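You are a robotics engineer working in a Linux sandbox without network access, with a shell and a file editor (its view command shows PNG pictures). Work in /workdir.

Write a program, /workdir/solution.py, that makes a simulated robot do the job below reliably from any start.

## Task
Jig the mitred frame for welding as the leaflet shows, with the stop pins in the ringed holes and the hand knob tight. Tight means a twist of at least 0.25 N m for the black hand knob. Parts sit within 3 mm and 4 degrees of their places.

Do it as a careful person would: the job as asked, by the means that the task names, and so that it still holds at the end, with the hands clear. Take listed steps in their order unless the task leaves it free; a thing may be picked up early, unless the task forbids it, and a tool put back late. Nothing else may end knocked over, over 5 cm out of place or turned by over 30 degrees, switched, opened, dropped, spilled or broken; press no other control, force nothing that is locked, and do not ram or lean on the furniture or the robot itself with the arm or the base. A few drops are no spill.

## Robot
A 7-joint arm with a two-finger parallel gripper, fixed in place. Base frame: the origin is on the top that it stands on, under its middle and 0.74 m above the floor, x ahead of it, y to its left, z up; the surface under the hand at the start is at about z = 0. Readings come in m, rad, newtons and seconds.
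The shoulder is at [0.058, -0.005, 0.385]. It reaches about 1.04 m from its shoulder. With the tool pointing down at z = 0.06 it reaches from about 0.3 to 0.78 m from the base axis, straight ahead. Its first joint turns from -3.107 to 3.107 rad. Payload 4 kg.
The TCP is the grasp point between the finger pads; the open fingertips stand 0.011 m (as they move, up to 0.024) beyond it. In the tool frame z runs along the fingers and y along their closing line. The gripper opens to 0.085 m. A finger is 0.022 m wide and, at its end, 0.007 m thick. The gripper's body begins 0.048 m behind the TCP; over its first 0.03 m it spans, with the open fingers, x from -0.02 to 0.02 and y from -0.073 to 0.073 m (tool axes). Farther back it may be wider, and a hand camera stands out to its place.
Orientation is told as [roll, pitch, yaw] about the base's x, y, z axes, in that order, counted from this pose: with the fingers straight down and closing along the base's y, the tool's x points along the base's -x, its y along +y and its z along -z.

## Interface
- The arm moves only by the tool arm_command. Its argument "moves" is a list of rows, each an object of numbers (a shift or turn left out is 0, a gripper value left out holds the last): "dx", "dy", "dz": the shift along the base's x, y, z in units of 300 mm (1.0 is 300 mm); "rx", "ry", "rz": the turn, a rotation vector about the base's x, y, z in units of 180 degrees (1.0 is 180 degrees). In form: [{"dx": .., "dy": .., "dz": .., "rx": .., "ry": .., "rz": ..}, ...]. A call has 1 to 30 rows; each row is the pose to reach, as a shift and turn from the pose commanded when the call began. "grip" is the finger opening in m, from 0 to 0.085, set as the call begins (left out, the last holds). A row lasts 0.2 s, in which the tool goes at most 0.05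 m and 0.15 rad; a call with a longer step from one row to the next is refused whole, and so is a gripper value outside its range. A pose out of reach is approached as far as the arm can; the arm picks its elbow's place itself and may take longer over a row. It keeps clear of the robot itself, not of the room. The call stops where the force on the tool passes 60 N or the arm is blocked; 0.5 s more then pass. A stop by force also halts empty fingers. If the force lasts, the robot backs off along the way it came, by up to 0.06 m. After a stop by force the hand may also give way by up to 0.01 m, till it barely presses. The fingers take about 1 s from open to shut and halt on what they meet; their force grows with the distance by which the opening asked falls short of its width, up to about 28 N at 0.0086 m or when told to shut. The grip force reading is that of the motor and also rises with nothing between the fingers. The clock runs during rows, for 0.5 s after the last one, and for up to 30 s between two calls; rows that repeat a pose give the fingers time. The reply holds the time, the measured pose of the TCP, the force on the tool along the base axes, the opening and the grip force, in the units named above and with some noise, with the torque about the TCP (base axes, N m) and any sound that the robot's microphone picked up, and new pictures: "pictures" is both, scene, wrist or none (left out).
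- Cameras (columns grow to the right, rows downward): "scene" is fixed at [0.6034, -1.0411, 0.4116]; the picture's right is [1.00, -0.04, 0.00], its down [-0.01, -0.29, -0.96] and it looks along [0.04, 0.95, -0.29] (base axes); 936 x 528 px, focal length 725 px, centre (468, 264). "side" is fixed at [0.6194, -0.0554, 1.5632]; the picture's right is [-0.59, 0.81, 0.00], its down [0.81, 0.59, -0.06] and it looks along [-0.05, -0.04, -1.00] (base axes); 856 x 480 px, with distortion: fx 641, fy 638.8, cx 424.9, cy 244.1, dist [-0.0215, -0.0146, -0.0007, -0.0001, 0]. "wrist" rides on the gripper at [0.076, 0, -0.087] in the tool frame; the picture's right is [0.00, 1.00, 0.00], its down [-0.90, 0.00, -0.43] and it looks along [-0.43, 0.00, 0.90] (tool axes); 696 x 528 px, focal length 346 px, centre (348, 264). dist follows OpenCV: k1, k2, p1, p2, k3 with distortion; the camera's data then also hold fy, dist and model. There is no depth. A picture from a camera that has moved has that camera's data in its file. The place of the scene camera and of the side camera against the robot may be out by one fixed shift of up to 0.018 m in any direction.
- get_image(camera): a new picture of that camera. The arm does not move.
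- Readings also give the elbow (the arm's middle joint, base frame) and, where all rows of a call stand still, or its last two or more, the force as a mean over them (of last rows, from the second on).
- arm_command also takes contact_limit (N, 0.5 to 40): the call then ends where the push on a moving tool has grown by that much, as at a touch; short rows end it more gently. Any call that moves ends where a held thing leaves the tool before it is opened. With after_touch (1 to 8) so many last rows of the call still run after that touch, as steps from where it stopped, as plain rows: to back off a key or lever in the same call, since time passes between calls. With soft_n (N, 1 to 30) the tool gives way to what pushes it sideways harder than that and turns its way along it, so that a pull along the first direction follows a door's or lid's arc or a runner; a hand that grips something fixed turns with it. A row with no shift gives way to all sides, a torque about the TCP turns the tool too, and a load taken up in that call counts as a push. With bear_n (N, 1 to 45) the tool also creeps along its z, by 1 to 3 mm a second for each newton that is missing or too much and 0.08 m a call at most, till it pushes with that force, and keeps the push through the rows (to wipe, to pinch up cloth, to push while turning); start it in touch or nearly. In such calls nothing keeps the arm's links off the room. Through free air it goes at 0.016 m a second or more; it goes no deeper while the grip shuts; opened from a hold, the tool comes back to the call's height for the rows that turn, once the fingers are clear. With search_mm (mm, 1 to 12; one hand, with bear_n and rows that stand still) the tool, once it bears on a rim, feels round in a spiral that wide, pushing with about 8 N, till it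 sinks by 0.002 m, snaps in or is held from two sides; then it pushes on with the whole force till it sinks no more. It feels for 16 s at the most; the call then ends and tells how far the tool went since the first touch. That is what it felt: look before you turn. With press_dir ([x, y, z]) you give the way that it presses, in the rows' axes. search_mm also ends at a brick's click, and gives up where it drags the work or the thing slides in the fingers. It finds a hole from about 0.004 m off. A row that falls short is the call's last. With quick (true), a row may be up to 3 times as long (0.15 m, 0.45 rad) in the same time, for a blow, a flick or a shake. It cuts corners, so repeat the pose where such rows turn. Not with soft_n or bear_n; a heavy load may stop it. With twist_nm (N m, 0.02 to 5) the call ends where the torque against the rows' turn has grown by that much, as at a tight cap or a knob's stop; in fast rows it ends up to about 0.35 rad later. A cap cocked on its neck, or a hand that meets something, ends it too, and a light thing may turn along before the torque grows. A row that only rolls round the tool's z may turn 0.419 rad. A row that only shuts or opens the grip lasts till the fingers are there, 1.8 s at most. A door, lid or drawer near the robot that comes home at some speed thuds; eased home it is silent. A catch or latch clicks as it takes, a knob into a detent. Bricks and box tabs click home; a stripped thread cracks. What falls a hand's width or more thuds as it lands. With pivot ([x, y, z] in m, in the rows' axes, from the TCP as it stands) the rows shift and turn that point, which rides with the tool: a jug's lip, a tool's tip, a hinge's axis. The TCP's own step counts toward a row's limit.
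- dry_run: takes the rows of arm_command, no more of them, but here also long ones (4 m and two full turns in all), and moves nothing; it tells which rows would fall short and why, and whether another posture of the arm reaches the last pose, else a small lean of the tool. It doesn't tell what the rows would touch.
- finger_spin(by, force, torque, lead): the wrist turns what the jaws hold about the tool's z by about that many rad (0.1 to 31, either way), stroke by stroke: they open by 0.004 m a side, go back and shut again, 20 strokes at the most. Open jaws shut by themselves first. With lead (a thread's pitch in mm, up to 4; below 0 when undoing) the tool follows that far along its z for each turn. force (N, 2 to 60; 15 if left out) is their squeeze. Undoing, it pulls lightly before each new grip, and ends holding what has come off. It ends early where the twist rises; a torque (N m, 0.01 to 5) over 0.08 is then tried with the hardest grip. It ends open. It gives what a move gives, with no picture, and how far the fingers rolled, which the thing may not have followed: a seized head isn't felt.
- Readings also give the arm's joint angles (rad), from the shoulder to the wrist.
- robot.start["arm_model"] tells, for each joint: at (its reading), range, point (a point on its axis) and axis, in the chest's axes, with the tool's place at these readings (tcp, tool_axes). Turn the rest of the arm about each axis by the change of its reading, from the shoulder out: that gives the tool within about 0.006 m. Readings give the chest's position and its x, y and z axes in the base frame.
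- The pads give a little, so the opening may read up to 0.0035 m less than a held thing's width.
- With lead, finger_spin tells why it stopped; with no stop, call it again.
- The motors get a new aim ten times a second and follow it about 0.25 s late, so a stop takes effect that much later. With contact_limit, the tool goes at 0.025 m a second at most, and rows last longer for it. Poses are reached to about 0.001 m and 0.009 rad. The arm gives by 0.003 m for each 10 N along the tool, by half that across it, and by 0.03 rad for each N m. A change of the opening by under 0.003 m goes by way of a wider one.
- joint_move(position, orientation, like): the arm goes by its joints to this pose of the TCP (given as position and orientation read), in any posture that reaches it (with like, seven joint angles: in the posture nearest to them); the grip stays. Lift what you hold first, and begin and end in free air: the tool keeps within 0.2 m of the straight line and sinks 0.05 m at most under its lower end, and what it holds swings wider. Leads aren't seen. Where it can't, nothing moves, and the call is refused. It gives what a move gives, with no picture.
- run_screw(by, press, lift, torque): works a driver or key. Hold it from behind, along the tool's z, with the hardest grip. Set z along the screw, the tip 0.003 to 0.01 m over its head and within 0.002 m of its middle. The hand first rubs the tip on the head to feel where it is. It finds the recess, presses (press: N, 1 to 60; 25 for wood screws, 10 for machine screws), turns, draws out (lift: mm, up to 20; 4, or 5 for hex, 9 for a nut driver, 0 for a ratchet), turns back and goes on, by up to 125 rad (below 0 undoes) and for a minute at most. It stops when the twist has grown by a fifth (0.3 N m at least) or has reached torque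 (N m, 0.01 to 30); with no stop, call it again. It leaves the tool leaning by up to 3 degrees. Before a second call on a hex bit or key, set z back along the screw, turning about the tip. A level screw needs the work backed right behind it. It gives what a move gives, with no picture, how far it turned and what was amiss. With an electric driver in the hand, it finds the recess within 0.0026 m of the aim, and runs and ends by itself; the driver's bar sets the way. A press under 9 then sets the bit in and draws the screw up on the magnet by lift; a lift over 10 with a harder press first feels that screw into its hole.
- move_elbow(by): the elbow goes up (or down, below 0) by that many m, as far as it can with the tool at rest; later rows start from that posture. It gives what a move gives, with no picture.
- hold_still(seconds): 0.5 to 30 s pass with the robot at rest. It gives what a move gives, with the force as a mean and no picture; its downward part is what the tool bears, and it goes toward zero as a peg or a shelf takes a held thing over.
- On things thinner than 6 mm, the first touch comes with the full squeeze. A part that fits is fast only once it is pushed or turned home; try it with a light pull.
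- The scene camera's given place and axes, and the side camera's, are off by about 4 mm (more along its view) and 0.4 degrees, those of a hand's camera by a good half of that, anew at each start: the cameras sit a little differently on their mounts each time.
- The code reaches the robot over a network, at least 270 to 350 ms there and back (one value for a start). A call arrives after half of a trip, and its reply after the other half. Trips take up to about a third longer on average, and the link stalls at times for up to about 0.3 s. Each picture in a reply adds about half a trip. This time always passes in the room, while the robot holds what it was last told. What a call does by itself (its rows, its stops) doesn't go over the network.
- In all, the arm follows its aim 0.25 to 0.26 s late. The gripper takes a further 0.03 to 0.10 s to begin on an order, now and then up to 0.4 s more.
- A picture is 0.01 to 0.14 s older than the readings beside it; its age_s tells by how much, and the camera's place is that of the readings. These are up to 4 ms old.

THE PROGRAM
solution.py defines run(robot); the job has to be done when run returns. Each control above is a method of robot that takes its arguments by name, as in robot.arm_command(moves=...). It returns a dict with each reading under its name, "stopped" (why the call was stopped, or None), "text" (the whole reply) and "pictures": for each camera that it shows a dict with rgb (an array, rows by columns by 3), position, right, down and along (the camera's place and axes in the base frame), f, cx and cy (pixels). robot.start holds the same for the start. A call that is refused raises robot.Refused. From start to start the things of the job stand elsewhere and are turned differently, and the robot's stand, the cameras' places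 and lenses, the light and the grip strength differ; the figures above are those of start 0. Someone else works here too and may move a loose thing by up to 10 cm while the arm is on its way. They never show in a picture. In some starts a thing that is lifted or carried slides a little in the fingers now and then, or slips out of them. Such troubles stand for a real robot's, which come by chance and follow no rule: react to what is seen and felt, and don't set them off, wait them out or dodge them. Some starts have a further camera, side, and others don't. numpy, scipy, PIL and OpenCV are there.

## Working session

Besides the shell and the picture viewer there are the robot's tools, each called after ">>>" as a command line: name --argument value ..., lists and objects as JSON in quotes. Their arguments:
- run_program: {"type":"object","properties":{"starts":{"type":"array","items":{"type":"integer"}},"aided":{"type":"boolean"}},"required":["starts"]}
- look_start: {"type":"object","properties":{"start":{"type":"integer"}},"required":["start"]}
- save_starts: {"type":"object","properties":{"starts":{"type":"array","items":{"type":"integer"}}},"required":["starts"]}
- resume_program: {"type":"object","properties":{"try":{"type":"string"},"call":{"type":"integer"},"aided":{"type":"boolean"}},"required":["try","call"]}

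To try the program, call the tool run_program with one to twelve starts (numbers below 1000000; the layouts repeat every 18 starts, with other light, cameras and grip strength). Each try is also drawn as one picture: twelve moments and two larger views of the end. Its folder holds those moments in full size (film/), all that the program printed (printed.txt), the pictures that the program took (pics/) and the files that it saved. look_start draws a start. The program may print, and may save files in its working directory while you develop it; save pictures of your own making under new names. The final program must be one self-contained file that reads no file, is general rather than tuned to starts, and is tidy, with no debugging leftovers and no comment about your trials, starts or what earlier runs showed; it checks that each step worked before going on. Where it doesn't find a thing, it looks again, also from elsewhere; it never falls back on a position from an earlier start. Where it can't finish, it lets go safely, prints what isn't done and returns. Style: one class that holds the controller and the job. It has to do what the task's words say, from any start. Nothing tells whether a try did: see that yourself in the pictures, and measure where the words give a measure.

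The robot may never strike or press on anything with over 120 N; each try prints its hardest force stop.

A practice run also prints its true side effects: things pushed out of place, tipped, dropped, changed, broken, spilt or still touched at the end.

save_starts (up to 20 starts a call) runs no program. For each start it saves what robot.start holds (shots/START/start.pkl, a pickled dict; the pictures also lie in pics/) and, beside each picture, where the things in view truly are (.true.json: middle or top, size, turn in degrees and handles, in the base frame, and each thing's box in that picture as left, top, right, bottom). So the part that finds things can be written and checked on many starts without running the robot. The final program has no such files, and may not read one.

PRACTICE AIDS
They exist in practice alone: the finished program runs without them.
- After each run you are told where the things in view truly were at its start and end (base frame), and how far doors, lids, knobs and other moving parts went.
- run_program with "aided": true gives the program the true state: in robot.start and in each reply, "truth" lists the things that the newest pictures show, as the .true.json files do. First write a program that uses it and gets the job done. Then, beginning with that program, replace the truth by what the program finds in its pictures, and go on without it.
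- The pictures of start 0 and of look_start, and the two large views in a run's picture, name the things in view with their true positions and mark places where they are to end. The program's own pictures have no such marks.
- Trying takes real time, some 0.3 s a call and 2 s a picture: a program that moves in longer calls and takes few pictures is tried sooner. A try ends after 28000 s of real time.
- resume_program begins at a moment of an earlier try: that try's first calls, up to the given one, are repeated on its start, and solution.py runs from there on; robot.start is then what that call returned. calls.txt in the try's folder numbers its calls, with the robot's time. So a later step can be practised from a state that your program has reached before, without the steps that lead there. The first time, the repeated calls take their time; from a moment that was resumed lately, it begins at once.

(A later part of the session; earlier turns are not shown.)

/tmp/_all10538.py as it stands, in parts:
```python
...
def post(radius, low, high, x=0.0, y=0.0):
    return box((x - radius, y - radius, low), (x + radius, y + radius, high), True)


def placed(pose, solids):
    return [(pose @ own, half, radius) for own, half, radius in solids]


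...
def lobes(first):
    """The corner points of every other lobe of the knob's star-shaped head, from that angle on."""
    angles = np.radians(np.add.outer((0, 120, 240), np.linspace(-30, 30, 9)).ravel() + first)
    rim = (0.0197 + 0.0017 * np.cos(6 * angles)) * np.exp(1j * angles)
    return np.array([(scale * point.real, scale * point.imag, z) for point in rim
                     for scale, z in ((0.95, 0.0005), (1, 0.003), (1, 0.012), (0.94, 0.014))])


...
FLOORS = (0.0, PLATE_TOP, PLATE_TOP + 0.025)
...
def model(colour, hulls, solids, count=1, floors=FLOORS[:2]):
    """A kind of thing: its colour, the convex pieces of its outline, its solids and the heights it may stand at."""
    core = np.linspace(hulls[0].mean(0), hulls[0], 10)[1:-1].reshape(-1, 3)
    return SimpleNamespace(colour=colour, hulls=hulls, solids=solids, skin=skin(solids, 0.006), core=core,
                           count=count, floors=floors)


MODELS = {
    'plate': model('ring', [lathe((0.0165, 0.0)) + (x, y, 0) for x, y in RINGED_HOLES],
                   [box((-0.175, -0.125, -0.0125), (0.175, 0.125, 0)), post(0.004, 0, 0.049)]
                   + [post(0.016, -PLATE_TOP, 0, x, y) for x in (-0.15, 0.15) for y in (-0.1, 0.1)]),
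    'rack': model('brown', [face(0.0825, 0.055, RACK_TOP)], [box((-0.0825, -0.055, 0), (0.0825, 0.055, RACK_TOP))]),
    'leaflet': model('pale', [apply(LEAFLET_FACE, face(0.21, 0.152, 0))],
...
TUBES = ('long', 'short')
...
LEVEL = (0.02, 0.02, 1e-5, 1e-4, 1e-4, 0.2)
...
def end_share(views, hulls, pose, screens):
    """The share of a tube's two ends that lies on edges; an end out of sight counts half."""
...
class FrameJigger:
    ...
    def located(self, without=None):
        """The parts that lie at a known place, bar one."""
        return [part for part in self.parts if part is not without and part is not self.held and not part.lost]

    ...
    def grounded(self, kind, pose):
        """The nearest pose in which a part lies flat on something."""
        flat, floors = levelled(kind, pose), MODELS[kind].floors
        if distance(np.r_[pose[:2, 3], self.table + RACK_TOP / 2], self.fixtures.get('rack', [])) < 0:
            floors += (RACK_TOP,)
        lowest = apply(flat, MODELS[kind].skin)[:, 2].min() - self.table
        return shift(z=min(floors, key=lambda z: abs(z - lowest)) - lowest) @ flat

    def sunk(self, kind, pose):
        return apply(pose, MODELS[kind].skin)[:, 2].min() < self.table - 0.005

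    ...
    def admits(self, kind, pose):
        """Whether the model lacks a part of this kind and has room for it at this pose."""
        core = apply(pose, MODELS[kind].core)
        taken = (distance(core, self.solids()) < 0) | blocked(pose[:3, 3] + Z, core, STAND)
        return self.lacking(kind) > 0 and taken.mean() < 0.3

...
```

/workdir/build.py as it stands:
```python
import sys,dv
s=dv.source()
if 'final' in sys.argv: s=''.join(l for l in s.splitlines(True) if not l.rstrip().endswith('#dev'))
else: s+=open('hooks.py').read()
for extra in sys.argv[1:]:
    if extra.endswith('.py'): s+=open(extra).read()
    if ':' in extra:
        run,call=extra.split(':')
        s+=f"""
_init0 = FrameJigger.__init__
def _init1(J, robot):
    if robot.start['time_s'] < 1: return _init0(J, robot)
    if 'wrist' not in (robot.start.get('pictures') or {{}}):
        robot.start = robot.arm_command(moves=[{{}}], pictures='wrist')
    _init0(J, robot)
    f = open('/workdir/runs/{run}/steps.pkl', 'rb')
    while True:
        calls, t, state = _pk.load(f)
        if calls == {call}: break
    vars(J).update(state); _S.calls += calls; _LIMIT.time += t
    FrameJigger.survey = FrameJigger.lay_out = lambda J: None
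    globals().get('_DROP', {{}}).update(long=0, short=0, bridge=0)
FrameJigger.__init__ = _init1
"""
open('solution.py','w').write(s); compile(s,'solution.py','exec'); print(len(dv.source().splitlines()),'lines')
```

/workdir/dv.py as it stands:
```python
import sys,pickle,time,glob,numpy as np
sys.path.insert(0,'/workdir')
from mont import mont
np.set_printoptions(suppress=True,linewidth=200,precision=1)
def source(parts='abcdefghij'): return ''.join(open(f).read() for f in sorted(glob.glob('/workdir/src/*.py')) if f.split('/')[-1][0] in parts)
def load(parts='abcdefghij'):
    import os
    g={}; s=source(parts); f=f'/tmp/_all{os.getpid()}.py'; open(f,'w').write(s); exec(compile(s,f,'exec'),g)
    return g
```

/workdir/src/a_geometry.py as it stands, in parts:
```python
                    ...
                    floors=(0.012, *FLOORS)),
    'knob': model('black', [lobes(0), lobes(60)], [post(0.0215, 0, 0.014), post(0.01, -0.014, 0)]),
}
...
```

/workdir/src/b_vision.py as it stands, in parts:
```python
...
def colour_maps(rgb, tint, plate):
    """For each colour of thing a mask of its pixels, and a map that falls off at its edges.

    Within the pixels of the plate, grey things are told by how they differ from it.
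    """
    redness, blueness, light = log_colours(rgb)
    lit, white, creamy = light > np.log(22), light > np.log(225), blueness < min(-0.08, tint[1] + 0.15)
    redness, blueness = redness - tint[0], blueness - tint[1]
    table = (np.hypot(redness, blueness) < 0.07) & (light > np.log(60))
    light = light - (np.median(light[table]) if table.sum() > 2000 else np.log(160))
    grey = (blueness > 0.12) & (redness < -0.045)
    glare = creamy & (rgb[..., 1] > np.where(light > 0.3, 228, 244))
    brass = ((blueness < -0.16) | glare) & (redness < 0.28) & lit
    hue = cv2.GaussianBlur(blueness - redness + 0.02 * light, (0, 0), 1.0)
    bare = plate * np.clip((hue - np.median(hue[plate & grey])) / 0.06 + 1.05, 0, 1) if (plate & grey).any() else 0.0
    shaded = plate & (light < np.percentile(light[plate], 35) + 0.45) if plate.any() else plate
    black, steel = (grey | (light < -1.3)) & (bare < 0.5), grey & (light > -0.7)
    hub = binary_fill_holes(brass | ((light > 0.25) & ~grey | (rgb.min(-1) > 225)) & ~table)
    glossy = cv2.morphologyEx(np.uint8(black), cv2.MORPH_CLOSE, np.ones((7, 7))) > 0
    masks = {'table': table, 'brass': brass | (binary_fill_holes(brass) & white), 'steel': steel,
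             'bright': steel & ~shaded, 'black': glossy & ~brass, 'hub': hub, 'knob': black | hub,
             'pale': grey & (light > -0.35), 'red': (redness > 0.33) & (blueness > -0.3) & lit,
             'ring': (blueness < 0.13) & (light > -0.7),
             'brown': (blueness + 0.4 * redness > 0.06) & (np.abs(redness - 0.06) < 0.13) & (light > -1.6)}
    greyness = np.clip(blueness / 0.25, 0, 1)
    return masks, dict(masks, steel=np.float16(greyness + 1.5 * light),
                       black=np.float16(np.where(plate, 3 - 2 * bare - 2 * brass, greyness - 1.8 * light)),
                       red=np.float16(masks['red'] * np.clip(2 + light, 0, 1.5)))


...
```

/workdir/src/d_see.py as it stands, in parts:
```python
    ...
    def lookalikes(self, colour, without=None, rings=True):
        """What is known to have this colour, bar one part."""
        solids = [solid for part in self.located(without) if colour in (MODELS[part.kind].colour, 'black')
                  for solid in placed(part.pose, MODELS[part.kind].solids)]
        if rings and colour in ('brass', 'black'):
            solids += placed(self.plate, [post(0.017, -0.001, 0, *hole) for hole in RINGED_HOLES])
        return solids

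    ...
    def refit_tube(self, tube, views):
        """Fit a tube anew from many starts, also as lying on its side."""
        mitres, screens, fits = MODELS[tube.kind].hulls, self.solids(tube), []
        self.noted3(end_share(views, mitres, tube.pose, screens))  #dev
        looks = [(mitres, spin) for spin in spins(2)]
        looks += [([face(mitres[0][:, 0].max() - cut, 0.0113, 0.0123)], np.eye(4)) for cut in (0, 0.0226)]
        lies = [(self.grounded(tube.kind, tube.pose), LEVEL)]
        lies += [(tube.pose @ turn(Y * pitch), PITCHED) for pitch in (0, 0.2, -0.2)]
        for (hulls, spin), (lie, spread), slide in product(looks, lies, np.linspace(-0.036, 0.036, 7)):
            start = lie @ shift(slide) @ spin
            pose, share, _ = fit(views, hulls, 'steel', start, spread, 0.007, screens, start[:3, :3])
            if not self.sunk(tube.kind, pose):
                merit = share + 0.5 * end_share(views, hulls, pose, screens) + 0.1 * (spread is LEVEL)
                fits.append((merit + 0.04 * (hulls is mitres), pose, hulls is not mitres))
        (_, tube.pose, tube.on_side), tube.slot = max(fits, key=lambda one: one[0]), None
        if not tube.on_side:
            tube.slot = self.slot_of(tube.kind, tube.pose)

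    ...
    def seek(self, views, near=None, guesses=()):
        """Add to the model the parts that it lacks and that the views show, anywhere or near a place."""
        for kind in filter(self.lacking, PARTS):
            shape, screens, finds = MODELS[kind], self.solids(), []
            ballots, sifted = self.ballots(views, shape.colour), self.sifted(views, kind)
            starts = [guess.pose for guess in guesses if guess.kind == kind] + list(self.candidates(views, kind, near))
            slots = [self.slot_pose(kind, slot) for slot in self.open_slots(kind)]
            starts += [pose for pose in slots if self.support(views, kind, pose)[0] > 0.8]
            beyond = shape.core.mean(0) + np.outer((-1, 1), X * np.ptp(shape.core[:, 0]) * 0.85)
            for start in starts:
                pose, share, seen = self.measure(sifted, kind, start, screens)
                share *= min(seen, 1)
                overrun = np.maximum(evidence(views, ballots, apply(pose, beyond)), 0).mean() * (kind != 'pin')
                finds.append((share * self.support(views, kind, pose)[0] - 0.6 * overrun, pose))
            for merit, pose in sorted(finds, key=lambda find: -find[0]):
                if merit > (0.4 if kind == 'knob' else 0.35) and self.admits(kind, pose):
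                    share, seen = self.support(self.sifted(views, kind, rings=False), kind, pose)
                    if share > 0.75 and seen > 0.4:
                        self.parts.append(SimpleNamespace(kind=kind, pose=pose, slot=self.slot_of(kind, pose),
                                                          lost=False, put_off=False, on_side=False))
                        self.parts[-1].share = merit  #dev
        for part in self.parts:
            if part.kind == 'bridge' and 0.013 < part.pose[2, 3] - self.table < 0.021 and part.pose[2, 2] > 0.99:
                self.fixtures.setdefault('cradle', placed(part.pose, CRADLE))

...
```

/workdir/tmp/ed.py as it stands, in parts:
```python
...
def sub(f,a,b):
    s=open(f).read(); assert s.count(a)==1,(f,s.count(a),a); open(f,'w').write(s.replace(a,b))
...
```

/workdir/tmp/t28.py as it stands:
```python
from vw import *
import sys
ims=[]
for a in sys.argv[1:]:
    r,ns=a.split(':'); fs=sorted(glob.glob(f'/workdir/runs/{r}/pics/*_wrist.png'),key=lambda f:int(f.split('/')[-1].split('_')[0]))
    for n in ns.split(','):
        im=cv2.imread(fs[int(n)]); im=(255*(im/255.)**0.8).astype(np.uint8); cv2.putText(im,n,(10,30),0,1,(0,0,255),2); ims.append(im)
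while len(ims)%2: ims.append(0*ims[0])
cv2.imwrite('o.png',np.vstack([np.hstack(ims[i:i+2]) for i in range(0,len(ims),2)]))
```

```bash
cd /workdir/tmp; cat ed.py; cat t19.py; cat t37.py; cat t15.py; ls ../runs | tail -8; tail -30 ../runs/027_67/dev.txt
```

```text
A,B,C,D,E_,F,G=[f'/workdir/src/{x}.py' for x in 'a_geometry b_vision c_class d_see e_move f_look g_job'.split()]
H='/workdir/hooks.py'
def sub(f,a,b):
    s=open(f).read(); assert s.count(a)==1,(f,s.count(a),a); open(f,'w').write(s.replace(a,b))
def method(f,name,new):
    """Replace a whole method or function."""
    import re
    s=open(f).read(); m=re.search(r'^( *)def '+name+r'\(',s,re.M); assert m,(f,name)
    ind=m.group(1); rest=s[m.end():]; e=re.search(r'\n\n+(?= {0,%d}\S)'%len(ind),rest)
    end=m.end()+(e.start()+1 if e else len(rest))
    if not new.strip(): end=m.end()+(e.end() if e else len(rest))
    open(f,'w').write(s[:m.start()]+(new.strip('\n')+'\n' if new.strip() else '')+s[end:])
# replay inspections: python3 t19.py kind run...
from vw import *
import re,time
G=dv.load(); globals().update(G)
np.set_printoptions(suppress=True,precision=1,linewidth=200)
for r in sys.argv[2:]:
    S=stream(r)
    for line in open(f'/workdir/runs/{r}/dev.txt'):
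        m=re.search(r'v(\d+)\] inspect ('+sys.argv[1]+r') \(([^)]*)\) ',line)
        if not m: continue
        n=int(m[1]); kind=m[2]; J=state(G,S[n-1])
        for p in J.parts: p.on_side=False; p.put_off=False
        part=min([p for p in J.parts if p.kind==kind],key=lambda p:np.linalg.norm(p.pose[:3,3]*1000-eval(m[3])))
        V=[view(G,r,S[k-1],J) for k in (n-1,n)]; it=iter(V)
        J.look_at=lambda *a,**k: next(it)
        t0=time.time(); f,_=J.inspect(part)
        if f is None: print(r,n,kind,'NOT FOUND'); continue
        t=true_pose(G,S[n-1],kind,f.pose)
        print(r,n,kind,f'q{f.share:.2f}','SIDE' if f.on_side else '','err',(f.pose[:3,3]-t['centre'])@f.pose[:3,:3]*1000,f'tilt {np.degrees(np.arccos(f.pose[2,2].clip(-1,1))):.0f}/',t['tilt'],f'{time.time()-t0:.1f}s')
from vw import *
G=dv.load(); globals().update(G); np.set_printoptions(suppress=True,precision=3,linewidth=200)
kind=sys.argv[1]
for a in sys.argv[2:]:
  r,ns=a.split(':'); lo,hi=map(int,ns.split('-')); S=stream(r)
  T=[t for it in S[lo-1:hi] for t in it[5] if kind in t['name']][-1]; print(a,T)
  J=state(G,S[hi-1]); J.parts=[p for p in J.parts if p.kind!=kind or p.slot is not None]; views=[view(G,r,it,J) for it in S[lo-1:hi]]
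  near=np.array(T['centre'][:2]) if hi-lo<3 else None
  shape,screens=MODELS[kind],J.solids(); ballots,sifted=J.ballots(views,shape.colour),J.sifted(views,kind)
  beyond = shape.core.mean(0) + np.outer((-1, 1), X * np.ptp(shape.core[:, 0]) * 0.85)
  out=[]
  for start in J.candidates(views,kind,near):
    pose,share,seen=J.measure(sifted,kind,start,screens)
    overrun = np.maximum(evidence(views, ballots, apply(pose, beyond)), 0).mean() * (kind != 'pin')
    sup=J.support(views,kind,pose)
    out.append((share*min(seen,1)*sup[0]-0.6*overrun,f'start {(start[:3,3]-T["centre"])*1000} zz {start[2,2]:.2f} -> {(pose[:3,3]-T["centre"])*1000} zz {pose[2,2]:.2f} share {share:.2f} seen {seen:.1f} sup {np.array(sup)} over {overrun:.2f} admits {J.admits(kind,pose)} sup2 {np.array(J.support(J.sifted(views, kind, rings=False), kind, pose))}'))
  for m,s in sorted(out,reverse=True)[:6]: print(f'  {m:.2f}',s)
# replay every tube inspection: python3 t15.py run...
from vw import *
import re,time
G=dv.load(); globals().update(G)
np.set_printoptions(suppress=True,precision=1,linewidth=200)
for r in sys.argv[1:]:
    S=stream(r)
    for line in open(f'/workdir/runs/{r}/dev.txt'):
        m=re.search(r'v(\d+)\] inspect (long|short) \(([^)]*)\) moved\(([^)]*)\)',line)
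        if not m: continue
        n=int(m[1]); kind=m[2]; J=state(G,S[n-1])
        for p in J.parts: p.on_side=False; p.put_off=False
        part=min([p for p in J.parts if p.kind==kind],key=lambda p:np.linalg.norm(p.pose[:3,3]*1000-eval(m[3])))
        V=[view(G,r,S[k-1],J) for k in (n-1,n)]; it=iter(V)
        J.look_at=lambda *a,**k: next(it); e=[]; J.noted3=e.append; J.fits_=None
        t0=time.time(); f,_=J.inspect(part)
        if f is None: print(r,n,kind,'NOT FOUND'); continue
        t=true_pose(G,S[n-1],kind,f.pose)
        print(r,n,kind,f'q{f.share:.2f} ends',np.round(e,2).tolist(),'SIDE' if f.on_side else 'flat','err',(f.pose[:3,3]-t['centre'])@f.pose[:3,:3]*1000,f'pitch {np.degrees(np.arcsin(abs(f.pose[2,0]))):.0f} true tilt',t['tilt'],t['foot_top_z'],
          [round(max(x[0] for x in J.fits_ if x[2]==s),2) for s in (False,True)] if J.fits_ else '',f'{time.time()-t0:.1f}s')
024_start65
024_start66
025_start101
025_start102
026_start85
026_start87
027_start67
027_start71tail: cannot open '../runs/027_67/dev.txt' for reading: No such file or directory
```

```bash
cd /workdir/tmp; tail -32 ../runs/027_start67/dev.txt | cut -c1-220; echo; tail -32 ../runs/027_start71/dev.txt | cut -c1-220
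```

```text
[1807.0 c988 v160] searched; lacks ['knob']
[1817.7 c991 v160]  unwound [-0.812, 0.419, 0.038, 1.543, -0.033, 0.712, 0.028]
[1854.8 c1011 v170] searched; lacks ['knob']
[1868.6 c1014 v170]  unwound [-1.154, 0.199, -0.04, 2.039, 0.03, 0.302, -0.021]
[1899.9 c1030 v178] searched; lacks ['knob']
[1911.3 c1033 v178]  unwound [-0.817, 0.407, 0.037, 1.555, -0.026, 0.707, 0.023]
[1948.4 c1053 v188] searched; lacks ['knob']
Traceback (most recent call last):
  File "solution.py", line 1915, in run
    try: _run(_Robot(robot))
         ~~~~^^^^^^^^^^^^^^^
  File "solution.py", line 1841, in run
    FrameJigger(robot).run()
    ~~~~~~~~~~~~~~~~~~~~~~^^
  File "solution.py", line 1832, in run
    self.do_job()
    ~~~~~~~~~~~^^
  File "solution.py", line 1813, in do_job
    self.attempt(self.fetch, kind)
    ~~~~~~~~~~~~^^^^^^^^^^^^^^^^^^
  File "solution.py", line 1799, in attempt
    self.recover()
    ~~~~~~~~~~~~^^
  File "solution.py", line 1872, in g
    b = before(J, *a, **k) if before else None
        ~~~~~~^^^^^^^^^^^^
  File "solution.py", line 1903, in _guard
    if _LIMIT.seen > _LIMIT.troubles or J.scans >= _LIMIT.scans or J.reading['time_s'] > _LIMIT.time: raise _Abort('dev abort')
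                                                                                                      ^^^^^^^^^^^^^^^^^^^^^^^^^
<run_path>._Abort: dev abort

real 1870 cpu 271 calls 1053 views 188

[1185.9 c608 v114] searched; lacks []
[1200.2 c614 v116] inspect short (634.5,-45.9,13.2) NOT FOUND known 11
      c615 move_elbow {'by': 0.2} ['row 1'] F [-0.7, -0.9, 0.2] w 0.0
[1210.0 c618 v116]  unwound [0.047, 0.656, 0.18, 2.288, 0.271, -0.389, -0.298]
[1242.7 c634 v124] searched; lacks ['short']
[1249.3 c637 v124]  unwound [-0.817, 0.408, 0.031, 1.559, -0.021, 0.703, 0.016]
[1288.7 c657 v134] searched; lacks []
Traceback (most recent call last):
  File "solution.py", line 1915, in run
    try: _run(_Robot(robot))
         ~~~~^^^^^^^^^^^^^^^
  File "solution.py", line 1841, in run
    FrameJigger(robot).run()
    ~~~~~~~~~~~~~~~~~~~~~~^^
  File "solution.py", line 1832, in run
    self.do_job()
    ~~~~~~~~~~~^^
  File "solution.py", line 1813, in do_job
    self.attempt(self.fetch, kind)
    ~~~~~~~~~~~~^^^^^^^^^^^^^^^^^^
  File "solution.py", line 1799, in attempt
    self.recover()
    ~~~~~~~~~~~~^^
  File "solution.py", line 1872, in g
    b = before(J, *a, **k) if before else None
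        ~~~~~~^^^^^^^^^^^^
  File "solution.py", line 1903, in _guard
    if _LIMIT.seen > _LIMIT.troubles or J.scans >= _LIMIT.scans or J.reading['time_s'] > _LIMIT.time: raise _Abort('dev abort')
                                                                                                      ^^^^^^^^^^^^^^^^^^^^^^^^^
<run_path>._Abort: dev abort

real 1249 cpu 158 calls 657 views 134
```

```bash
cd /workdir/tmp; cp -r ../src src_v7; cat vw.py | head -60; grep -n "inspect knob\|inspect short" ../runs/027_start67/dev.txt | cut -c1-200; echo;  grep -n "inspect short" ../runs/027_start71/dev.txt | cut -c1-200
```

```text
import sys,pickle,glob,cv2,numpy as np
sys.path.insert(0,'/workdir')
import dv
from types import SimpleNamespace
def stream(run):
    f=open(f'/workdir/runs/{run}/views.pkl','rb'); out=[]
    while True:
        try: out.append(pickle.load(f))
        except EOFError: return out
def state(G,item):
    J=G['FrameJigger'].__new__(G['FrameJigger']); vars(J).update({"nudges":0,"doubts":[],"pushed":[],"counted":12,**item[4]}); J.reading=item[6]; return J
def view(G,run,item,J=None):
    v=SimpleNamespace(**item[2]); v.rgb=cv2.imread(sorted(glob.glob(f'/workdir/runs/{run}/pics/*_wrist.png'),key=lambda f:int(f.split('/')[-1].split('_')[0]))[item[0]])[...,::-1].copy()
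    (J or state(G,item)).develop(v); return v
def draw(G,v,items,k=1,crop=None):
    im=cv2.resize(v.rgb[...,::-1].copy(),None,fx=k,fy=k,interpolation=cv2.INTER_CUBIC)
    im=(255*(im/255.)**0.7).astype(np.uint8)
    for hulls,pose,c in items:
        for u in G['project'](v,G['outline'](v,hulls,pose,3./k)[0])[0]:
            u=np.rint((u+0.5)*k-0.5).astype(int)
            if 0<=u[0]<im.shape[1] and 0<=u[1]<im.shape[0]: im[u[1],u[0]]=c
    if crop is not None:
        c,w,h=crop; x,y=(np.clip(G['project'](v,c)[0],(w,h),(696-w,528-h))*k).astype(int); im=im[max(y-h*k,0):y+h*k,max(x-w*k,0):x+w*k]
    return im
def recal(G,r):
    """Plate and mount as the reading-based calibration gives them."""
    S=stream(r); J=state(G,S[14]); V=[view(G,r,it,J) for it in S[:14]]
    for v,it in zip(V,S): v.hand=state(G,it).pose; v.eye=v.hand@J.mount
    J.calibrate(V); J.calibrate(V); return J.plate,J.mount,J.table,J.fixtures['plate']
def both(G,r,it,cal=None):
    J=state(G,it)
    if cal: J.plate,J.mount,J.table,J.fixtures['plate']=cal
    v=view(G,r,it,J); v.hand=J.pose; v.eye=v.hand@J.mount
    return J,v
def true_pose(G,it,kind,pose):
    t=min([t for t in it[5] if kind in t['name']],key=lambda t:np.linalg.norm(t['centre']-pose[:3,3]))
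    return t

import functools
@functools.lru_cache(None)
def stream_n(run): return stream(run)
122:[ 929.4 c518 v87] inspect short (648.9,-160.6,13.1) moved(1.6,0.4,-0.0) q0.73 err(0.8,0.5,0.1) tilt 0/0 dyaw 1.2 known 12
130:[ 994.7 c555 v91] inspect short (690.0,-251.3,13.1) moved(-0.3,0.1,0.0) q0.88 err(-1.1,0.7,0.1) tilt 0/0 dyaw 0.3 known 12
137:[1037.0 c577 v94] inspect short (591.5,-135.9,129.0) moved(9.9,-187.3,-115.8) q0.61 SIDE err(-0.4,0.9,0.1) tilt 0/90 dyaw -0.1 known 12
139:[1051.8 c583 v96] inspect short (601.4,-323.2,13.1) moved(-0.6,-1.1,-4.3) q0.46 SIDE err(-1.2,0.0,-4.2) tilt 0/90 dyaw -0.2 known 12
147:[1102.3 c609 v99] inspect short (499.1,-380.7,44.7) moved(6.4,13.3,-31.5) q0.59 SIDE err(24.0,1.0,0.1) tilt 0/90 dyaw -0.1 known 12
150:[1118.3 c616 v101] inspect short (505.5,-367.4,13.1) moved(-11.3,-22.5,-3.7) q0.47 SIDE err(-1.1,0.3,-3.6) tilt 0/90 dyaw -0.0 known 12
158:[1173.2 c645 v104] inspect short (449.5,-279.6,9.7) moved(-1.3,1.8,3.4) q0.53 SIDE err(-1.4,0.6,0.1) tilt 0/90 dyaw 0.5 known 12
162:[1204.8 c657 v107] inspect short (441.2,-289.9,13.1) moved(2.2,1.4,0.0) q0.65 err(0.1,0.6,0.1) tilt 0/180 dyaw -0.0 known 12
169:[1239.2 c680 v110] inspect short (504.4,-211.7,127.9) moved(-75.2,-59.8,-114.7) q0.57 SIDE err(-0.5,0.4,0.1) tilt 0/90 dyaw -1.0 known 12
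171:[1254.0 c686 v112] inspect short (429.2,-271.4,13.1) moved(-1.2,-0.1,-0.0) q0.51 SIDE err(-0.9,-0.7,0.1) tilt 0/90 dyaw -1.0 known 12
177:[1285.3 c701 v116] inspect short (428.0,-271.5,13.1) moved(7.3,-87.0,-2.5) q0.56 SIDE err(1.1,-1.3,-2.3) tilt 0/90 dyaw -0.3 known 12
186:[1336.5 c729 v119] inspect short (300.4,-280.8,10.2) moved(0.9,2.2,-0.6) q0.57 SIDE err(-0.8,-1.0,-3.4) tilt 1/90 dyaw -0.6 known 12
194:[1400.4 c764 v122] inspect short (450.5,-280.3,10.3) moved(-2.1,-0.1,1.0) q0.51 SIDE err(1.2,1.1,-1.7) tilt 0/90 dyaw -0.2 known 12
202:[1448.6 c791 v125] inspect short (351.5,-331.0,12.2) moved(-0.2,0.6,-1.9) q0.54 SIDE err(-1.7,0.2,-2.7) tilt 1/90 dyaw 0.0 known 12
211:[1503.6 c819 v128] inspect short (501.9,-380.7,10.6) moved(-0.1,-0.1,2.6) q0.56 SIDE err(-1.3,0.6,0.1) tilt 0/90 dyaw -0.1 known 12
216:[1546.8 c836 v131] inspect short (489.7,-373.8,13.1) moved(-0.4,3.2,-0.0) q0.89 err(-1.4,-0.5,0.1) tilt 0/180 dyaw -0.6 known 12
247:[1734.0 c948 v149] inspect knob (349.5,-162.2,14.6) moved(-0.3,-2.2,-0.0) q0.94 err(0.2,-0.4,0.6) tilt 0/0 known 12
253:[1770.2 c969 v152] inspect knob (486.2,-44.0,146.1) NOT FOUND known 11

115:[ 920.7 c472 v81] inspect short (515.7,-247.0,13.2) moved(-1.3,-1.4,0.0) q0.69 err(-1.5,0.4,0.2) tilt 0/0 dyaw -0.4 known 12
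122:[ 960.0 c494 v84] inspect short (511.6,-153.5,128.8) moved(34.9,-59.2,-115.5) q0.64 SIDE err(-0.1,-0.9,0.2) tilt 0/90 dyaw 0.0 known 12
124:[ 975.3 c500 v86] inspect short (546.5,-212.7,13.2) moved(0.6,0.4,0.0) q0.68 SIDE err(0.3,-0.3,0.2) tilt 0/90 dyaw -0.0 known 12
129:[1010.0 c513 v89] inspect short (554.1,-200.2,13.2) moved(-5.6,-5.2,-0.0) q0.74 err(-0.7,0.2,0.2) tilt 0/180 dyaw 0.0 known 12
136:[1065.4 c544 v93] inspect short (666.2,-51.4,13.2) moved(0.5,-0.0,0.0) q0.78 err(-0.7,1.2,0.2) tilt 0/0 dyaw -0.4 known 12
142:[1099.8 c566 v96] inspect short (630.6,-47.2,129.0) NOT FOUND known 11
147:[1200.2 c614 v116] inspect short (634.5,-45.9,13.2) NOT FOUND known 11
```

```bash
cd /workdir/tmp; cat > e1.py <<'EOF'
from ed import *
sub(A,"""'knob': model('black', [lobes(0), lobes(60)], [post(0.0215, 0, 0.014), post(0.01, -0.014, 0)]),""",
"""'knob': model('black', [lobes(0), lobes(60)], [post(0.0215, 0, 0.014), post(0.01, -0.014, 0)],
                  floors=(*FLOORS, FLOORS[2] + 0.01)),""")
sub(D,"""        solids = [solid for part in self.located(without) if colour in (MODELS[part.kind].colour, 'black')
                  for solid in placed(part.pose, MODELS[part.kind].solids)]
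""","""        alike = ('black', 'steel', 'brass') if colour == 'black' else (colour,)
        solids = [solid for part in self.located(without) if MODELS[part.kind].colour in alike
                  for solid in placed(part.pose, MODELS[part.kind].solids)]
""")
sub(D,"""            if not self.sunk(tube.kind, pose):
                merit = share + 0.5 * end_share(views, hulls, pose, screens) + 0.1 * (spread is LEVEL)
""","""            if not self.sunk(tube.kind, pose):
                merit = share + 0.5 * end_share(views, hulls, pose, screens) + 0.1 * (spread is LEVEL)
                pose = self.grounded(tube.kind, pose) if abs(pose[2, 0]) < 0.05 else pose
""")
EOF
python3 e1.py; cd ..; python3 build.py; cd tmp; python3 t37.py knob 027_start67:151-152 027_start67:153-160 027_start67:161-170; python3 t37.py short 027_start71:95-96 027_start71:115-116 027_start71:117-124 027_start71:125-134
```

```text
1844 lines
027_start67:151-152 {'name': 'black hand knob', 'centre': [0.467, -0.065, 0.091], 'size': [0.041, 0.043, 0.028], 'yaw': 60.0, 'tilt': 0, 'foot_top_z': [0.077, 0.105]}
  0.42 start [ 3.    -3.     0.641] zz 1.00 -> [ 0.532 -0.98   0.641] zz 1.00 share 0.42 seen 1.4 sup [0.993 2.   ] over 0.00 admits True sup2 [0.995 1.17 ]
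  0.42 start [ 3.    -3.     0.641] zz 1.00 -> [ 0.529 -0.983  0.641] zz 1.00 share 0.42 seen 1.4 sup [0.992 2.   ] over 0.00 admits True sup2 [0.994 1.17 ]
  0.29 start [  3.     15.    -34.359] zz -1.00 -> [  3.299  13.472 -34.359] zz -1.00 share 0.41 seen 0.8 sup [0.881 0.078] over 0.00 admits True sup2 [0.881 0.078]
  0.28 start [ 3.     3.    -9.359] zz 1.00 -> [ 1.636  5.377 -9.359] zz 1.00 share 0.28 seen 1.5 sup [0.994 2.   ] over 0.00 admits True sup2 [0.992 1.583]
  0.27 start [ 3.     3.    -9.359] zz 1.00 -> [ 1.672  5.557 -9.359] zz 1.00 share 0.27 seen 1.5 sup [0.994 2.   ] over 0.00 admits True sup2 [0.992 1.589]
  0.27 start [  3.     15.    -34.359] zz -1.00 -> [  5.477  19.106 -34.359] zz -1.00 share 0.42 seen 0.7 sup [0.957 0.081] over 0.00 admits True sup2 [0.957 0.081]
027_start67:153-160 {'name': 'black hand knob', 'centre': [0.467, -0.065, 0.091], 'size': [0.041, 0.043, 0.028], 'yaw': 60.0, 'tilt': 0, 'foot_top_z': [0.077, 0.105]}
  0.50 start [ 1.849 -1.16   0.641] zz 1.00 -> [ 0.609 -0.632  0.641] zz 1.00 share 0.51 seen 2.4 sup [0.996 4.   ] over 0.00 admits True sup2 [0.996 2.249]
  0.50 start [ 1.849 -1.16   0.641] zz 1.00 -> [ 0.703 -0.586  0.641] zz 1.00 share 0.50 seen 2.5 sup [0.994 4.   ] over 0.00 admits True sup2 [0.992 2.286]
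  0.50 start [ 1.849 -1.16   0.641] zz 1.00 -> [ 0.701 -0.587  0.641] zz 1.00 share 0.50 seen 2.5 sup [0.994 4.   ] over 0.00 admits True sup2 [0.992 2.286]
  0.44 start [  1.849   4.84  -34.359] zz 1.00 -> [ -0.686   4.374 -34.359] zz 1.00 share 0.50 seen 1.3 sup [0.89 0.2 ] over 0.00 admits True sup2 [0.89  0.199]
  0.44 start [  1.849   4.84  -34.359] zz 1.00 -> [  0.053   4.954 -34.359] zz 1.00 share 0.49 seen 1.3 sup [0.897 0.191] over 0.00 admits True sup2 [0.897 0.191]
  0.39 start [  1.849   4.84  -34.359] zz 1.00 -> [  2.753   8.147 -34.359] zz 1.00 share 0.44 seen 1.4 sup [0.883 0.178] over 0.00 admits True sup2 [0.883 0.178]
027_start67:161-170 {'name': 'black hand knob', 'centre': [0.467, -0.065, 0.091], 'size': [0.041, 0.043, 0.028], 'yaw': 60.0, 'tilt': 0, 'foot_top_z': [0.077, 0.105]}
  0.45 start [-4.151 -1.16   0.641] zz 1.00 -> [ 0.177 -0.061  0.641] zz 1.00 share 0.45 seen 3.6 sup [0.994 5.   ] over 0.00 admits True sup2 [0.995 4.09 ]
  0.45 start [-4.151 -1.16  -9.359] zz 1.00 -> [ 0.357 -0.447  0.641] zz 1.00 share 0.45 seen 3.6 sup [0.994 5.   ] over 0.00 admits True sup2 [0.994 3.803]
  0.45 start [-4.151 -1.16   0.641] zz 1.00 -> [ 0.355 -0.445  0.641] zz 1.00 share 0.45 seen 3.6 sup [0.994 5.   ] over 0.00 admits True sup2 [0.994 3.802]
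  0.44 start [-4.151 -1.16   0.641] zz 1.00 -> [ 0.354 -0.447  0.641] zz 1.00 share 0.45 seen 3.6 sup [0.994 5.   ] over 0.00 admits True sup2 [0.994 3.802]
  0.37 start [ 13.849  16.84  -34.359] zz 1.00 -> [ 10.226  11.543 -34.359] zz 1.00 share 0.41 seen 1.8 sup [0.915 0.286] over 0.00 admits True sup2 [0.915 0.286]
  0.29 start [ 31.849  40.84  -34.359] zz 1.00 -> [ 30.939  34.651 -34.359] zz 1.00 share 0.38 seen 2.0 sup [0.751 0.209] over 0.00 admits True sup2 [0.751 0.209]
027_start71:95-96 {'name': 'short mitred tube', 'centre': [0.333, 0.127, 0.055], 'size': [0.173, 0.025, 0.025], 'yaw': -135.0, 'tilt': 180, 'foot_top_z': [0.042, 0.067]}
027_start71:115-116 {'name': 'short mitred tube', 'centre': [0.333, 0.127, 0.055], 'size': [0.173, 0.025, 0.025], 'yaw': -135.0, 'tilt': 180, 'foot_top_z': [0.042, 0.067]}
027_start71:117-124 {'name': 'short mitred tube', 'centre': [0.333, 0.127, 0.055], 'size': [0.173, 0.025, 0.025], 'yaw': -135.0, 'tilt': 180, 'foot_top_z': [0.042, 0.067]}
  0.24 start [ 311.997 -167.995  -41.761] zz 1.00 -> [ 312.074 -163.87   -41.761] zz 1.00 share 0.26 seen 3.3 sup [0.931 3.188] over 0.00 admits True sup2 [0.931 3.188]
  0.22 start [ 311.997 -167.995  -41.761] zz 1.00 -> [ 315.492 -160.776  -41.761] zz 1.00 share 0.24 seen 3.1 sup [0.911 3.156] over 0.00 admits True sup2 [0.911 3.156]
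027_start71:125-134 {'name': 'short mitred tube', 'centre': [0.333, 0.127, 0.055], 'size': [0.173, 0.025, 0.025], 'yaw': -135.0, 'tilt': 180, 'foot_top_z': [0.042, 0.067]}
  0.41 start [ 305.997 -173.995  -41.761] zz 1.00 -> [ 300.564 -174.441  -41.761] zz 1.00 share 0.41 seen 3.6 sup [0.991 3.594] over 0.00 admits True sup2 [0.991 3.594]
  0.30 start [ 305.997 -173.995  -41.761] zz 1.00 -> [ 298.805 -176.051  -41.761] zz 1.00 share 0.33 seen 3.5 sup [0.912 3.562] over 0.00 admits True sup2 [0.912 3.562]
```

```bash
cd /workdir/tmp; cat > e2.py <<'EOF'
from ed import *
sub(B,"""             'pale': grey & (light > -0.35), 'red': (redness > 0.33) & (blueness > -0.3) & lit,
             'ring': (blueness < 0.13) & (light > -0.7),
""","""             'pale': grey & (light > -0.35), 'red': red, 'ring': (blueness < 0.13) & (light > -0.7),
""")
sub(B,"""    hue = cv2.GaussianBlur""","""    red = (redness > 0.33) & (blueness > -0.3) & lit
    hue = cv2.GaussianBlur""")
sub(B,"np.where(plate, 3 - 2 * bare - 2 * brass, greyness - 1.8 * light)","np.where(plate, 3 - 2 * bare - 2 * (brass | red), greyness - 1.8 * light)")
sub(B,"red=np.float16(masks['red'] * np.clip","red=np.float16(red * np.clip")
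EOF
python3 e2.py; sed -i 's/  T=\[t for it in S\[lo-1:hi\] for t in it\[5\] if kind in t\[.name.\]\]\[-1\]/  T=sorted([t for it in S[lo-1:hi] for t in it[5] if kind in t["name"]][::-1],key=lambda t:round(t["centre"][2],2))[0]/' t37.py; cd ..; python3 build.py; cd tmp; python3 t37.py knob 027_start67:151-152 027_start67:153-160;  python3 t37.py short 027_start71:95-96 027_start71:115-116; python3 t28.py 027_start71:95,96,115,116
```

```text
1844 lines
027_start67:151-152 {'name': 'black hand knob', 'centre': [0.467, -0.065, 0.091], 'size': [0.041, 0.043, 0.028], 'yaw': 60.0, 'tilt': 0, 'foot_top_z': [0.077, 0.105]}
  0.84 start [ 3.     3.    -9.359] zz 1.00 -> [ 0.345 -1.287  0.641] zz 1.00 share 0.85 seen 1.4 sup [0.992 2.   ] over 0.00 admits True sup2 [0.998 1.161]
  0.84 start [ 3.    -3.     0.641] zz 1.00 -> [ 0.346 -1.281  0.641] zz 1.00 share 0.85 seen 1.4 sup [0.992 2.   ] over 0.00 admits True sup2 [0.998 1.161]
  0.84 start [ 3.    -3.     0.641] zz 1.00 -> [ 0.35  -1.409  0.641] zz 1.00 share 0.85 seen 1.4 sup [0.993 2.   ] over 0.00 admits True sup2 [1.    1.161]
  0.84 start [ 3.     3.    -9.359] zz 1.00 -> [ 0.353 -1.375  0.641] zz 1.00 share 0.85 seen 1.4 sup [0.993 2.   ] over 0.00 admits True sup2 [1.    1.161]
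  0.63 start [-1.33  -0.5    2.641] zz 0.57 -> [-2.573  0.2    5.233] zz 0.66 share 0.65 seen 1.4 sup [0.977 2.   ] over 0.00 admits True sup2 [0.995 1.091]
  0.43 start [ 3.     3.    -9.359] zz 1.00 -> [ 1.789  1.299 -9.359] zz 1.00 share 0.44 seen 1.5 sup [0.989 2.   ] over 0.00 admits True sup2 [0.985 1.507]
027_start67:153-160 {'name': 'black hand knob', 'centre': [0.467, -0.065, 0.091], 'size': [0.041, 0.043, 0.028], 'yaw': 60.0, 'tilt': 0, 'foot_top_z': [0.077, 0.105]}
  0.76 start [ 1.849 -1.16  -9.359] zz 1.00 -> [ 0.664 -0.555  0.641] zz 1.00 share 0.76 seen 2.5 sup [0.994 4.   ] over 0.00 admits True sup2 [0.992 2.287]
  0.76 start [ 1.849 -1.16   0.641] zz 1.00 -> [ 0.666 -0.555  0.641] zz 1.00 share 0.76 seen 2.5 sup [0.994 4.   ] over 0.00 admits True sup2 [0.991 2.286]
  0.76 start [ 1.849 -1.16   0.641] zz 1.00 -> [ 0.666 -0.555  0.641] zz 1.00 share 0.76 seen 2.5 sup [0.994 4.   ] over 0.00 admits True sup2 [0.991 2.286]
  0.76 start [ 1.849 -1.16  -9.359] zz 1.00 -> [ 0.666 -0.555  0.641] zz 1.00 share 0.76 seen 2.5 sup [0.994 4.   ] over 0.00 admits True sup2 [0.991 2.286]
  0.74 start [ 1.849 -1.16   0.641] zz 1.00 -> [ 0.658 -0.584  0.641] zz 1.00 share 0.75 seen 2.5 sup [0.995 4.   ] over 0.00 admits True sup2 [0.994 2.251]
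  0.52 start [  1.849   4.84  -34.359] zz 1.00 -> [ -2.841   5.31  -34.359] zz 1.00 share 0.56 seen 1.4 sup [0.925 0.215] over 0.00 admits True sup2 [0.919 0.199]
027_start71:95-96 {'name': 'short mitred tube', 'centre': [0.64, -0.048, 0.016], 'size': [0.173, 0.025, 0.025], 'yaw': 40.0, 'tilt': 45, 'foot_top_z': [-0.001, 0.034]}
  0.26 start [-11.     -5.     -2.761] zz 1.00 -> [-6.414  3.057 -2.761] zz 1.00 share 0.28 seen 2.0 sup [0.906 2.   ] over 0.00 admits True sup2 [0.906 2.   ]
  0.14 start [-11.     -5.     -2.761] zz 1.00 -> [-13.679  -5.865  -2.761] zz 1.00 share 0.16 seen 2.0 sup [0.891 2.   ] over 0.00 admits True sup2 [0.891 2.   ]
027_start71:115-116 {'name': 'short mitred tube', 'centre': [0.64, -0.048, 0.016], 'size': [0.173, 0.025, 0.025], 'yaw': 40.0, 'tilt': 45, 'foot_top_z': [-0.001, 0.034]}
  0.26 start [-5.     1.    -2.761] zz 1.00 -> [-6.742  2.787 -2.761] zz 1.00 share 0.28 seen 2.0 sup [0.938 2.   ] over 0.00 admits True sup2 [0.938 2.   ]
  0.18 start [-5.     1.    -2.761] zz 1.00 -> [-2.764  6.023 -2.761] zz 1.00 share 0.21 seen 2.0 sup [0.859 2.   ] over 0.00 admits True sup2 [0.859 2.   ]
```

View /workdir/tmp/o.png

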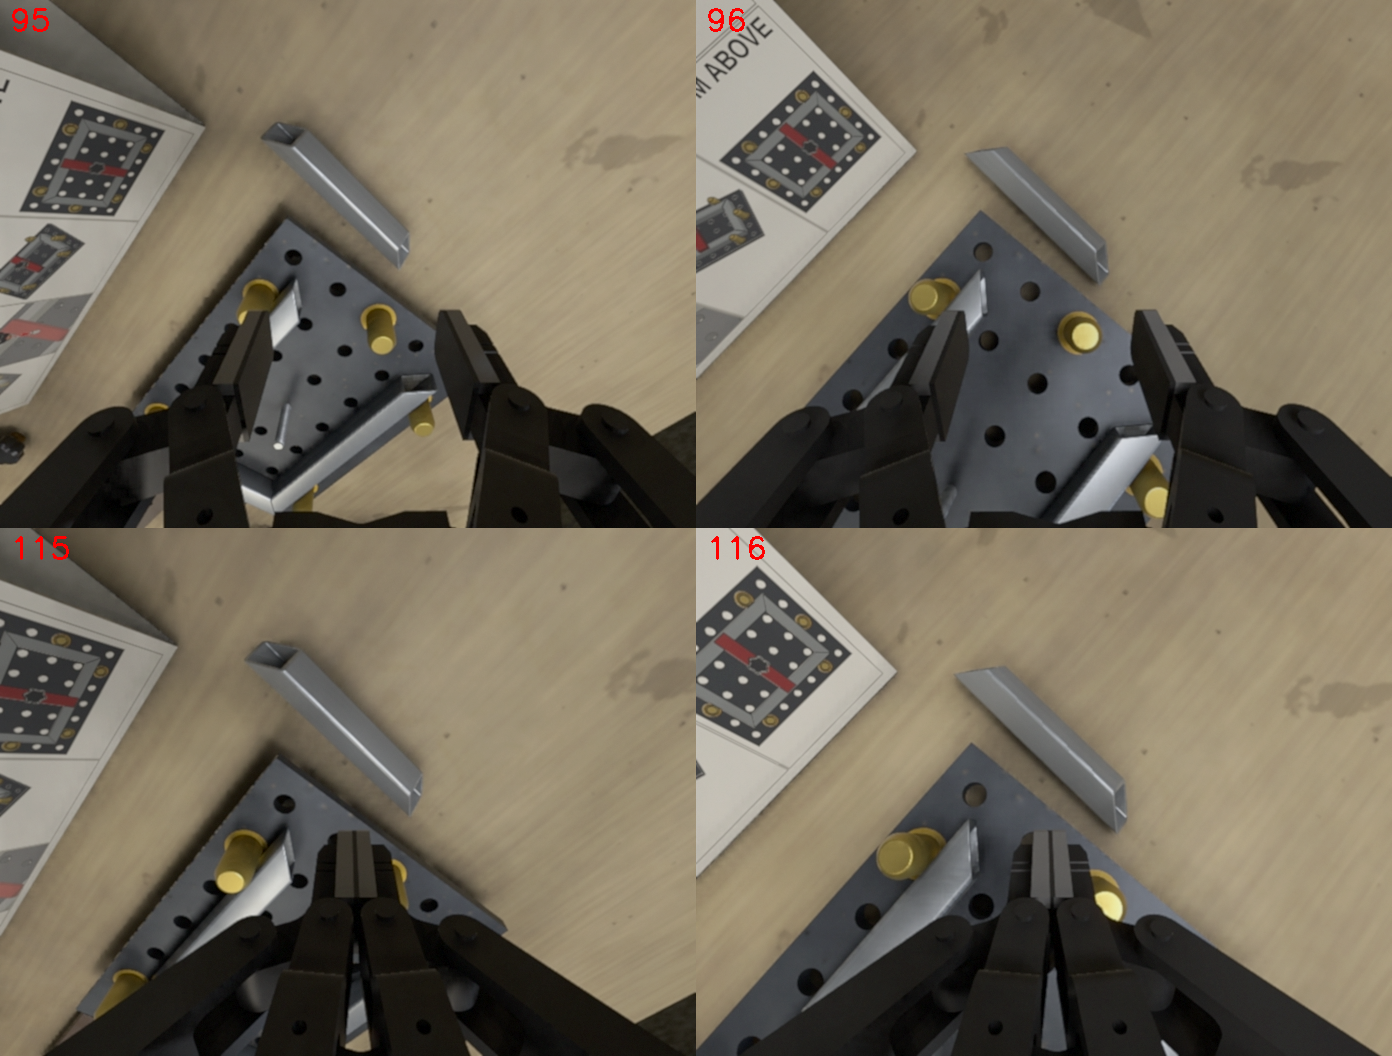

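```bash
cd /workdir/tmp; cat > e3.py <<'EOF'
from ed import *
sub(D,"""                if merit > (0.4 if kind == 'knob' else 0.35) and self.admits(kind, pose):
""","""                plain = kind in TUBES and pose[2, 3] < self.table + 0.02
                if merit > (0.2 if plain else 0.4 if kind == 'knob' else 0.35) and self.admits(kind, pose):
""")
sub(D,"if share > 0.75 and seen > 0.4:","if share > (0.75 if merit > 0.35 else 0.88) and seen > 0.4:")
EOF
python3 e3.py; cd ..; python3 build.py; cd tmp; python3 t19.py 'short|knob' 027_start71 & python3 t19.py 'short|knob' 027_start67; wait
```

```text
1845 lines
027_start71 81 short q0.69  err [-1.5  0.4  0.2] tilt 0/ 0 0.3s
027_start71 84 short q0.64 SIDE err [-0.1 -0.9  0.2] tilt 0/ 90 5.0s
027_start71 86 short q0.68 SIDE err [ 0.3 -0.3  0.2] tilt 0/ 90 4.9s
027_start71 89 short q0.74  err [-0.7  0.2  0.2] tilt 0/ 180 0.4s
027_start71 93 short q0.78  err [-0.7  1.2  0.2] tilt 0/ 0 0.3s
027_start71 96 short q0.26  err [-1.3  6.4 -2.8] tilt 0/ 45 4.2s
027_start71 116 short q0.26  err [-1.5  6.4 -2.8] tilt 0/ 45 4.5s
027_start67 87 short q0.73  err [0.8 0.5 0.1] tilt 0/ 0 0.4s
027_start67 91 short q0.88  err [-1.1  0.7  0.1] tilt 0/ 0 0.3s
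027_start67 94 short q0.61 SIDE err [-0.4  0.9  0.1] tilt 0/ 90 4.7s
027_start67 96 short q0.46 SIDE err [-1.2  0.   0.1] tilt 0/ 90 5.1s
027_start67 99 short q0.59 SIDE err [24.   1.   0.1] tilt 0/ 90 4.3s
027_start67 101 short q0.47 SIDE err [-1.2  0.3  0.1] tilt 0/ 90 4.9s
027_start67 104 short q0.53 SIDE err [-1.4  0.6  0.1] tilt 0/ 90 5.1s
027_start67 107 short q0.65  err [0.1 0.6 0.1] tilt 0/ 180 0.3s
027_start67 110 short q0.57 SIDE err [-0.5  0.4  0.1] tilt 0/ 90 4.5s
027_start67 112 short q0.51 SIDE err [-0.9 -0.7  0.1] tilt 0/ 90 4.5s
027_start67 116 short q0.56 SIDE err [ 1.1 -1.3  0.1] tilt 0/ 90 5.2s
027_start67 119 short q0.57 SIDE err [-0.9 -1.   0.1] tilt 0/ 90 5.6s
027_start67 122 short q0.51 SIDE err [1.2 1.1 0.1] tilt 0/ 90 5.4s
027_start67 125 short q0.54 SIDE err [-1.8  0.2  0.1] tilt 0/ 90 5.6s
027_start67 128 short q0.56 SIDE err [-1.3  0.6  0.1] tilt 0/ 90 5.9s
027_start67 131 short q0.89  err [-1.4 -0.5  0.1] tilt 0/ 180 0.5s
027_start67 149 knob q0.94  err [-0.  -0.4  0.6] tilt 0/ 0 2.7s
027_start67 152 knob q0.84  err [-0.4 -1.4  0.6] tilt 0/ 0 11.3s
```

```bash
cd /workdir/tmp; cat t43.py | head -30; ls ../runs | tr '\n' ' '
```

```text
# survey regression: python3 t43.py run...
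from vw import *
import time
G=dv.load(); globals().update(G); np.set_printoptions(suppress=True,precision=1,linewidth=200)
for r in sys.argv[1:]:
    S=stream(r)
    if len(S)<15: continue
    J=state(G,S[14]); J.parts=[]
    for k in ('cradle','clutter','rack'): J.fixtures.pop(k,None)
    views=[view(G,r,it,J) for it in S[:14]]; t0=time.time()
    J.find_rack(views); J.seek(views)
    T=[t for it in S[:14] for t in it[5]]; bad=[]
    for p in J.parts:
        e=min((np.linalg.norm(t['centre']-p.pose[:3,3]) for t in T if p.kind in t['name'].split()),default=9)
        if e>0.004 or p.share<0.5: bad.append(f'{p.kind} {e*1000:.0f}mm q{p.share:.2f}')
    print(r,len(J.parts),bad,f'{time.time()-t0:.1f}s',flush=True)
002_start1 003_start0 004_start1 005_start1 006_start1 007_start1 008_start1 009_start0 009_start4 009_start5 009_start7 010_start18 010_start19 010_start20 010_start21 010_start22 010_start23 010_start24 010_start25 010_start26 011_start19 011_start21 011_start22 011_start28 012_start21 012_start22 013_start21 013_start22 014_start18 014_start23 015_start36 015_start42 016_start36 016_start38 017_start38 017_start42 018_start54 018_start59 019_start77 019_start81 020_start37 020_start56 021_start56 022_start60 022_start70 023_start78 023_start83 024_start65 024_start66 025_start101 025_start102 026_start85 026_start87 027_start67 027_start71 
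```

```bash
cd /workdir/tmp; python3 t43.py 019_start77 020_start56 022_start60 023_start78 024_start65 025_start101 & python3 t43.py 019_start81 020_start37 022_start70 023_start83 024_start66 026_start85; wait; python3 t19.py knob 025_start102 019_start81 & python3 t19.py knob 020_start37 025_start101; wait; cd ..; python3 build.py final; python3 -m pyflakes solution.py; awk 'length>120' solution.py; grep -n "dev\b\|noted" solution.py
```

```text
019_start81 12 [] 29.1s
020_start37 12 [] 25.9s
022_start70 12 [] 24.5s
019_start77 12 [] 84.3s
023_start83 12 [] 23.2s
020_start56 12 [] 25.8s
024_start66 12 [] 36.6s
022_start60 12 [] 55.0s
026_start85 12 [] 27.1s
023_start78 12 [] 31.4s
024_start65 12 [] 21.7s
025_start101 12 [] 21.7s
020_start37 133 knob q0.92  err [ 0.3 -0.8  0.7] tilt 0/ 0 2.7s
020_start37 136 knob q0.55  err [ 0.9  1.2 -1.3] tilt 0/ 55 8.9s
020_start37 146 knob q0.61  err [-1.2  0.3 -0.5] tilt 55/ 55 13.4s
020_start37 149 knob q0.82  err [-0.1  0.4  0.7] tilt 0/ 0 5.0s
020_start37 151 knob q0.89  err [-0.2 -0.2 -1.6] tilt 3/ 0 13.0s
025_start101 118 knob q0.93  err [ 0.4  0.  -0.3] tilt 0/ 0 2.7s
025_start101 121 knob NOT FOUND
025_start102 120 knob q0.89  err [-0.3  0.1  0.8] tilt 0/ 0 2.6s
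025_start102 123 knob q0.95  err [ 0.3 -0.5 -0.8] tilt 180/ 180 15.5s
025_start102 125 knob q0.80  err [-0.6  0.3 -0.8] tilt 180/ 180 7.3s
025_start102 127 knob q0.85  err [-0.1  0.4 -0.8] tilt 180/ 180 3.0s
025_start102 130 knob q0.85  err [ 0.1  0.1 -0.8] tilt 180/ 180 2.6s
025_start102 150 knob q0.97  err [-0.1  0.4 -4. ] tilt 179/ 180 2.9s
025_start102 153 knob q0.68  err [ 0.  -0.6 -0.3] tilt 80/ 79 2.9s
025_start102 156 knob q0.92  err [ 0.6 -0.5  0.8] tilt 0/ 0 3.0s
019_start81 16 knob q0.94  err [-0.6 -0.2  0.3] tilt 0/ 0 2.8s
019_start81 87 knob q0.93  err [-0.1  0.   0.3] tilt 0/ 0 5.3s
019_start81 90 knob q0.91  err [-0.2  1.  -0.3] tilt 180/ 180 4.4s
019_start81 92 knob q0.82  err [-0.4  0.5 -0.3] tilt 180/ 180 2.8s
019_start81 95 knob q0.90  err [-1.  -0.1 -0.7] tilt 55/ 54 4.9s
019_start81 98 knob q0.97  err [0.2 0.2 0.3] tilt 0/ 0 2.8s
1845 lines
python3.13: No module named pyflakes
```

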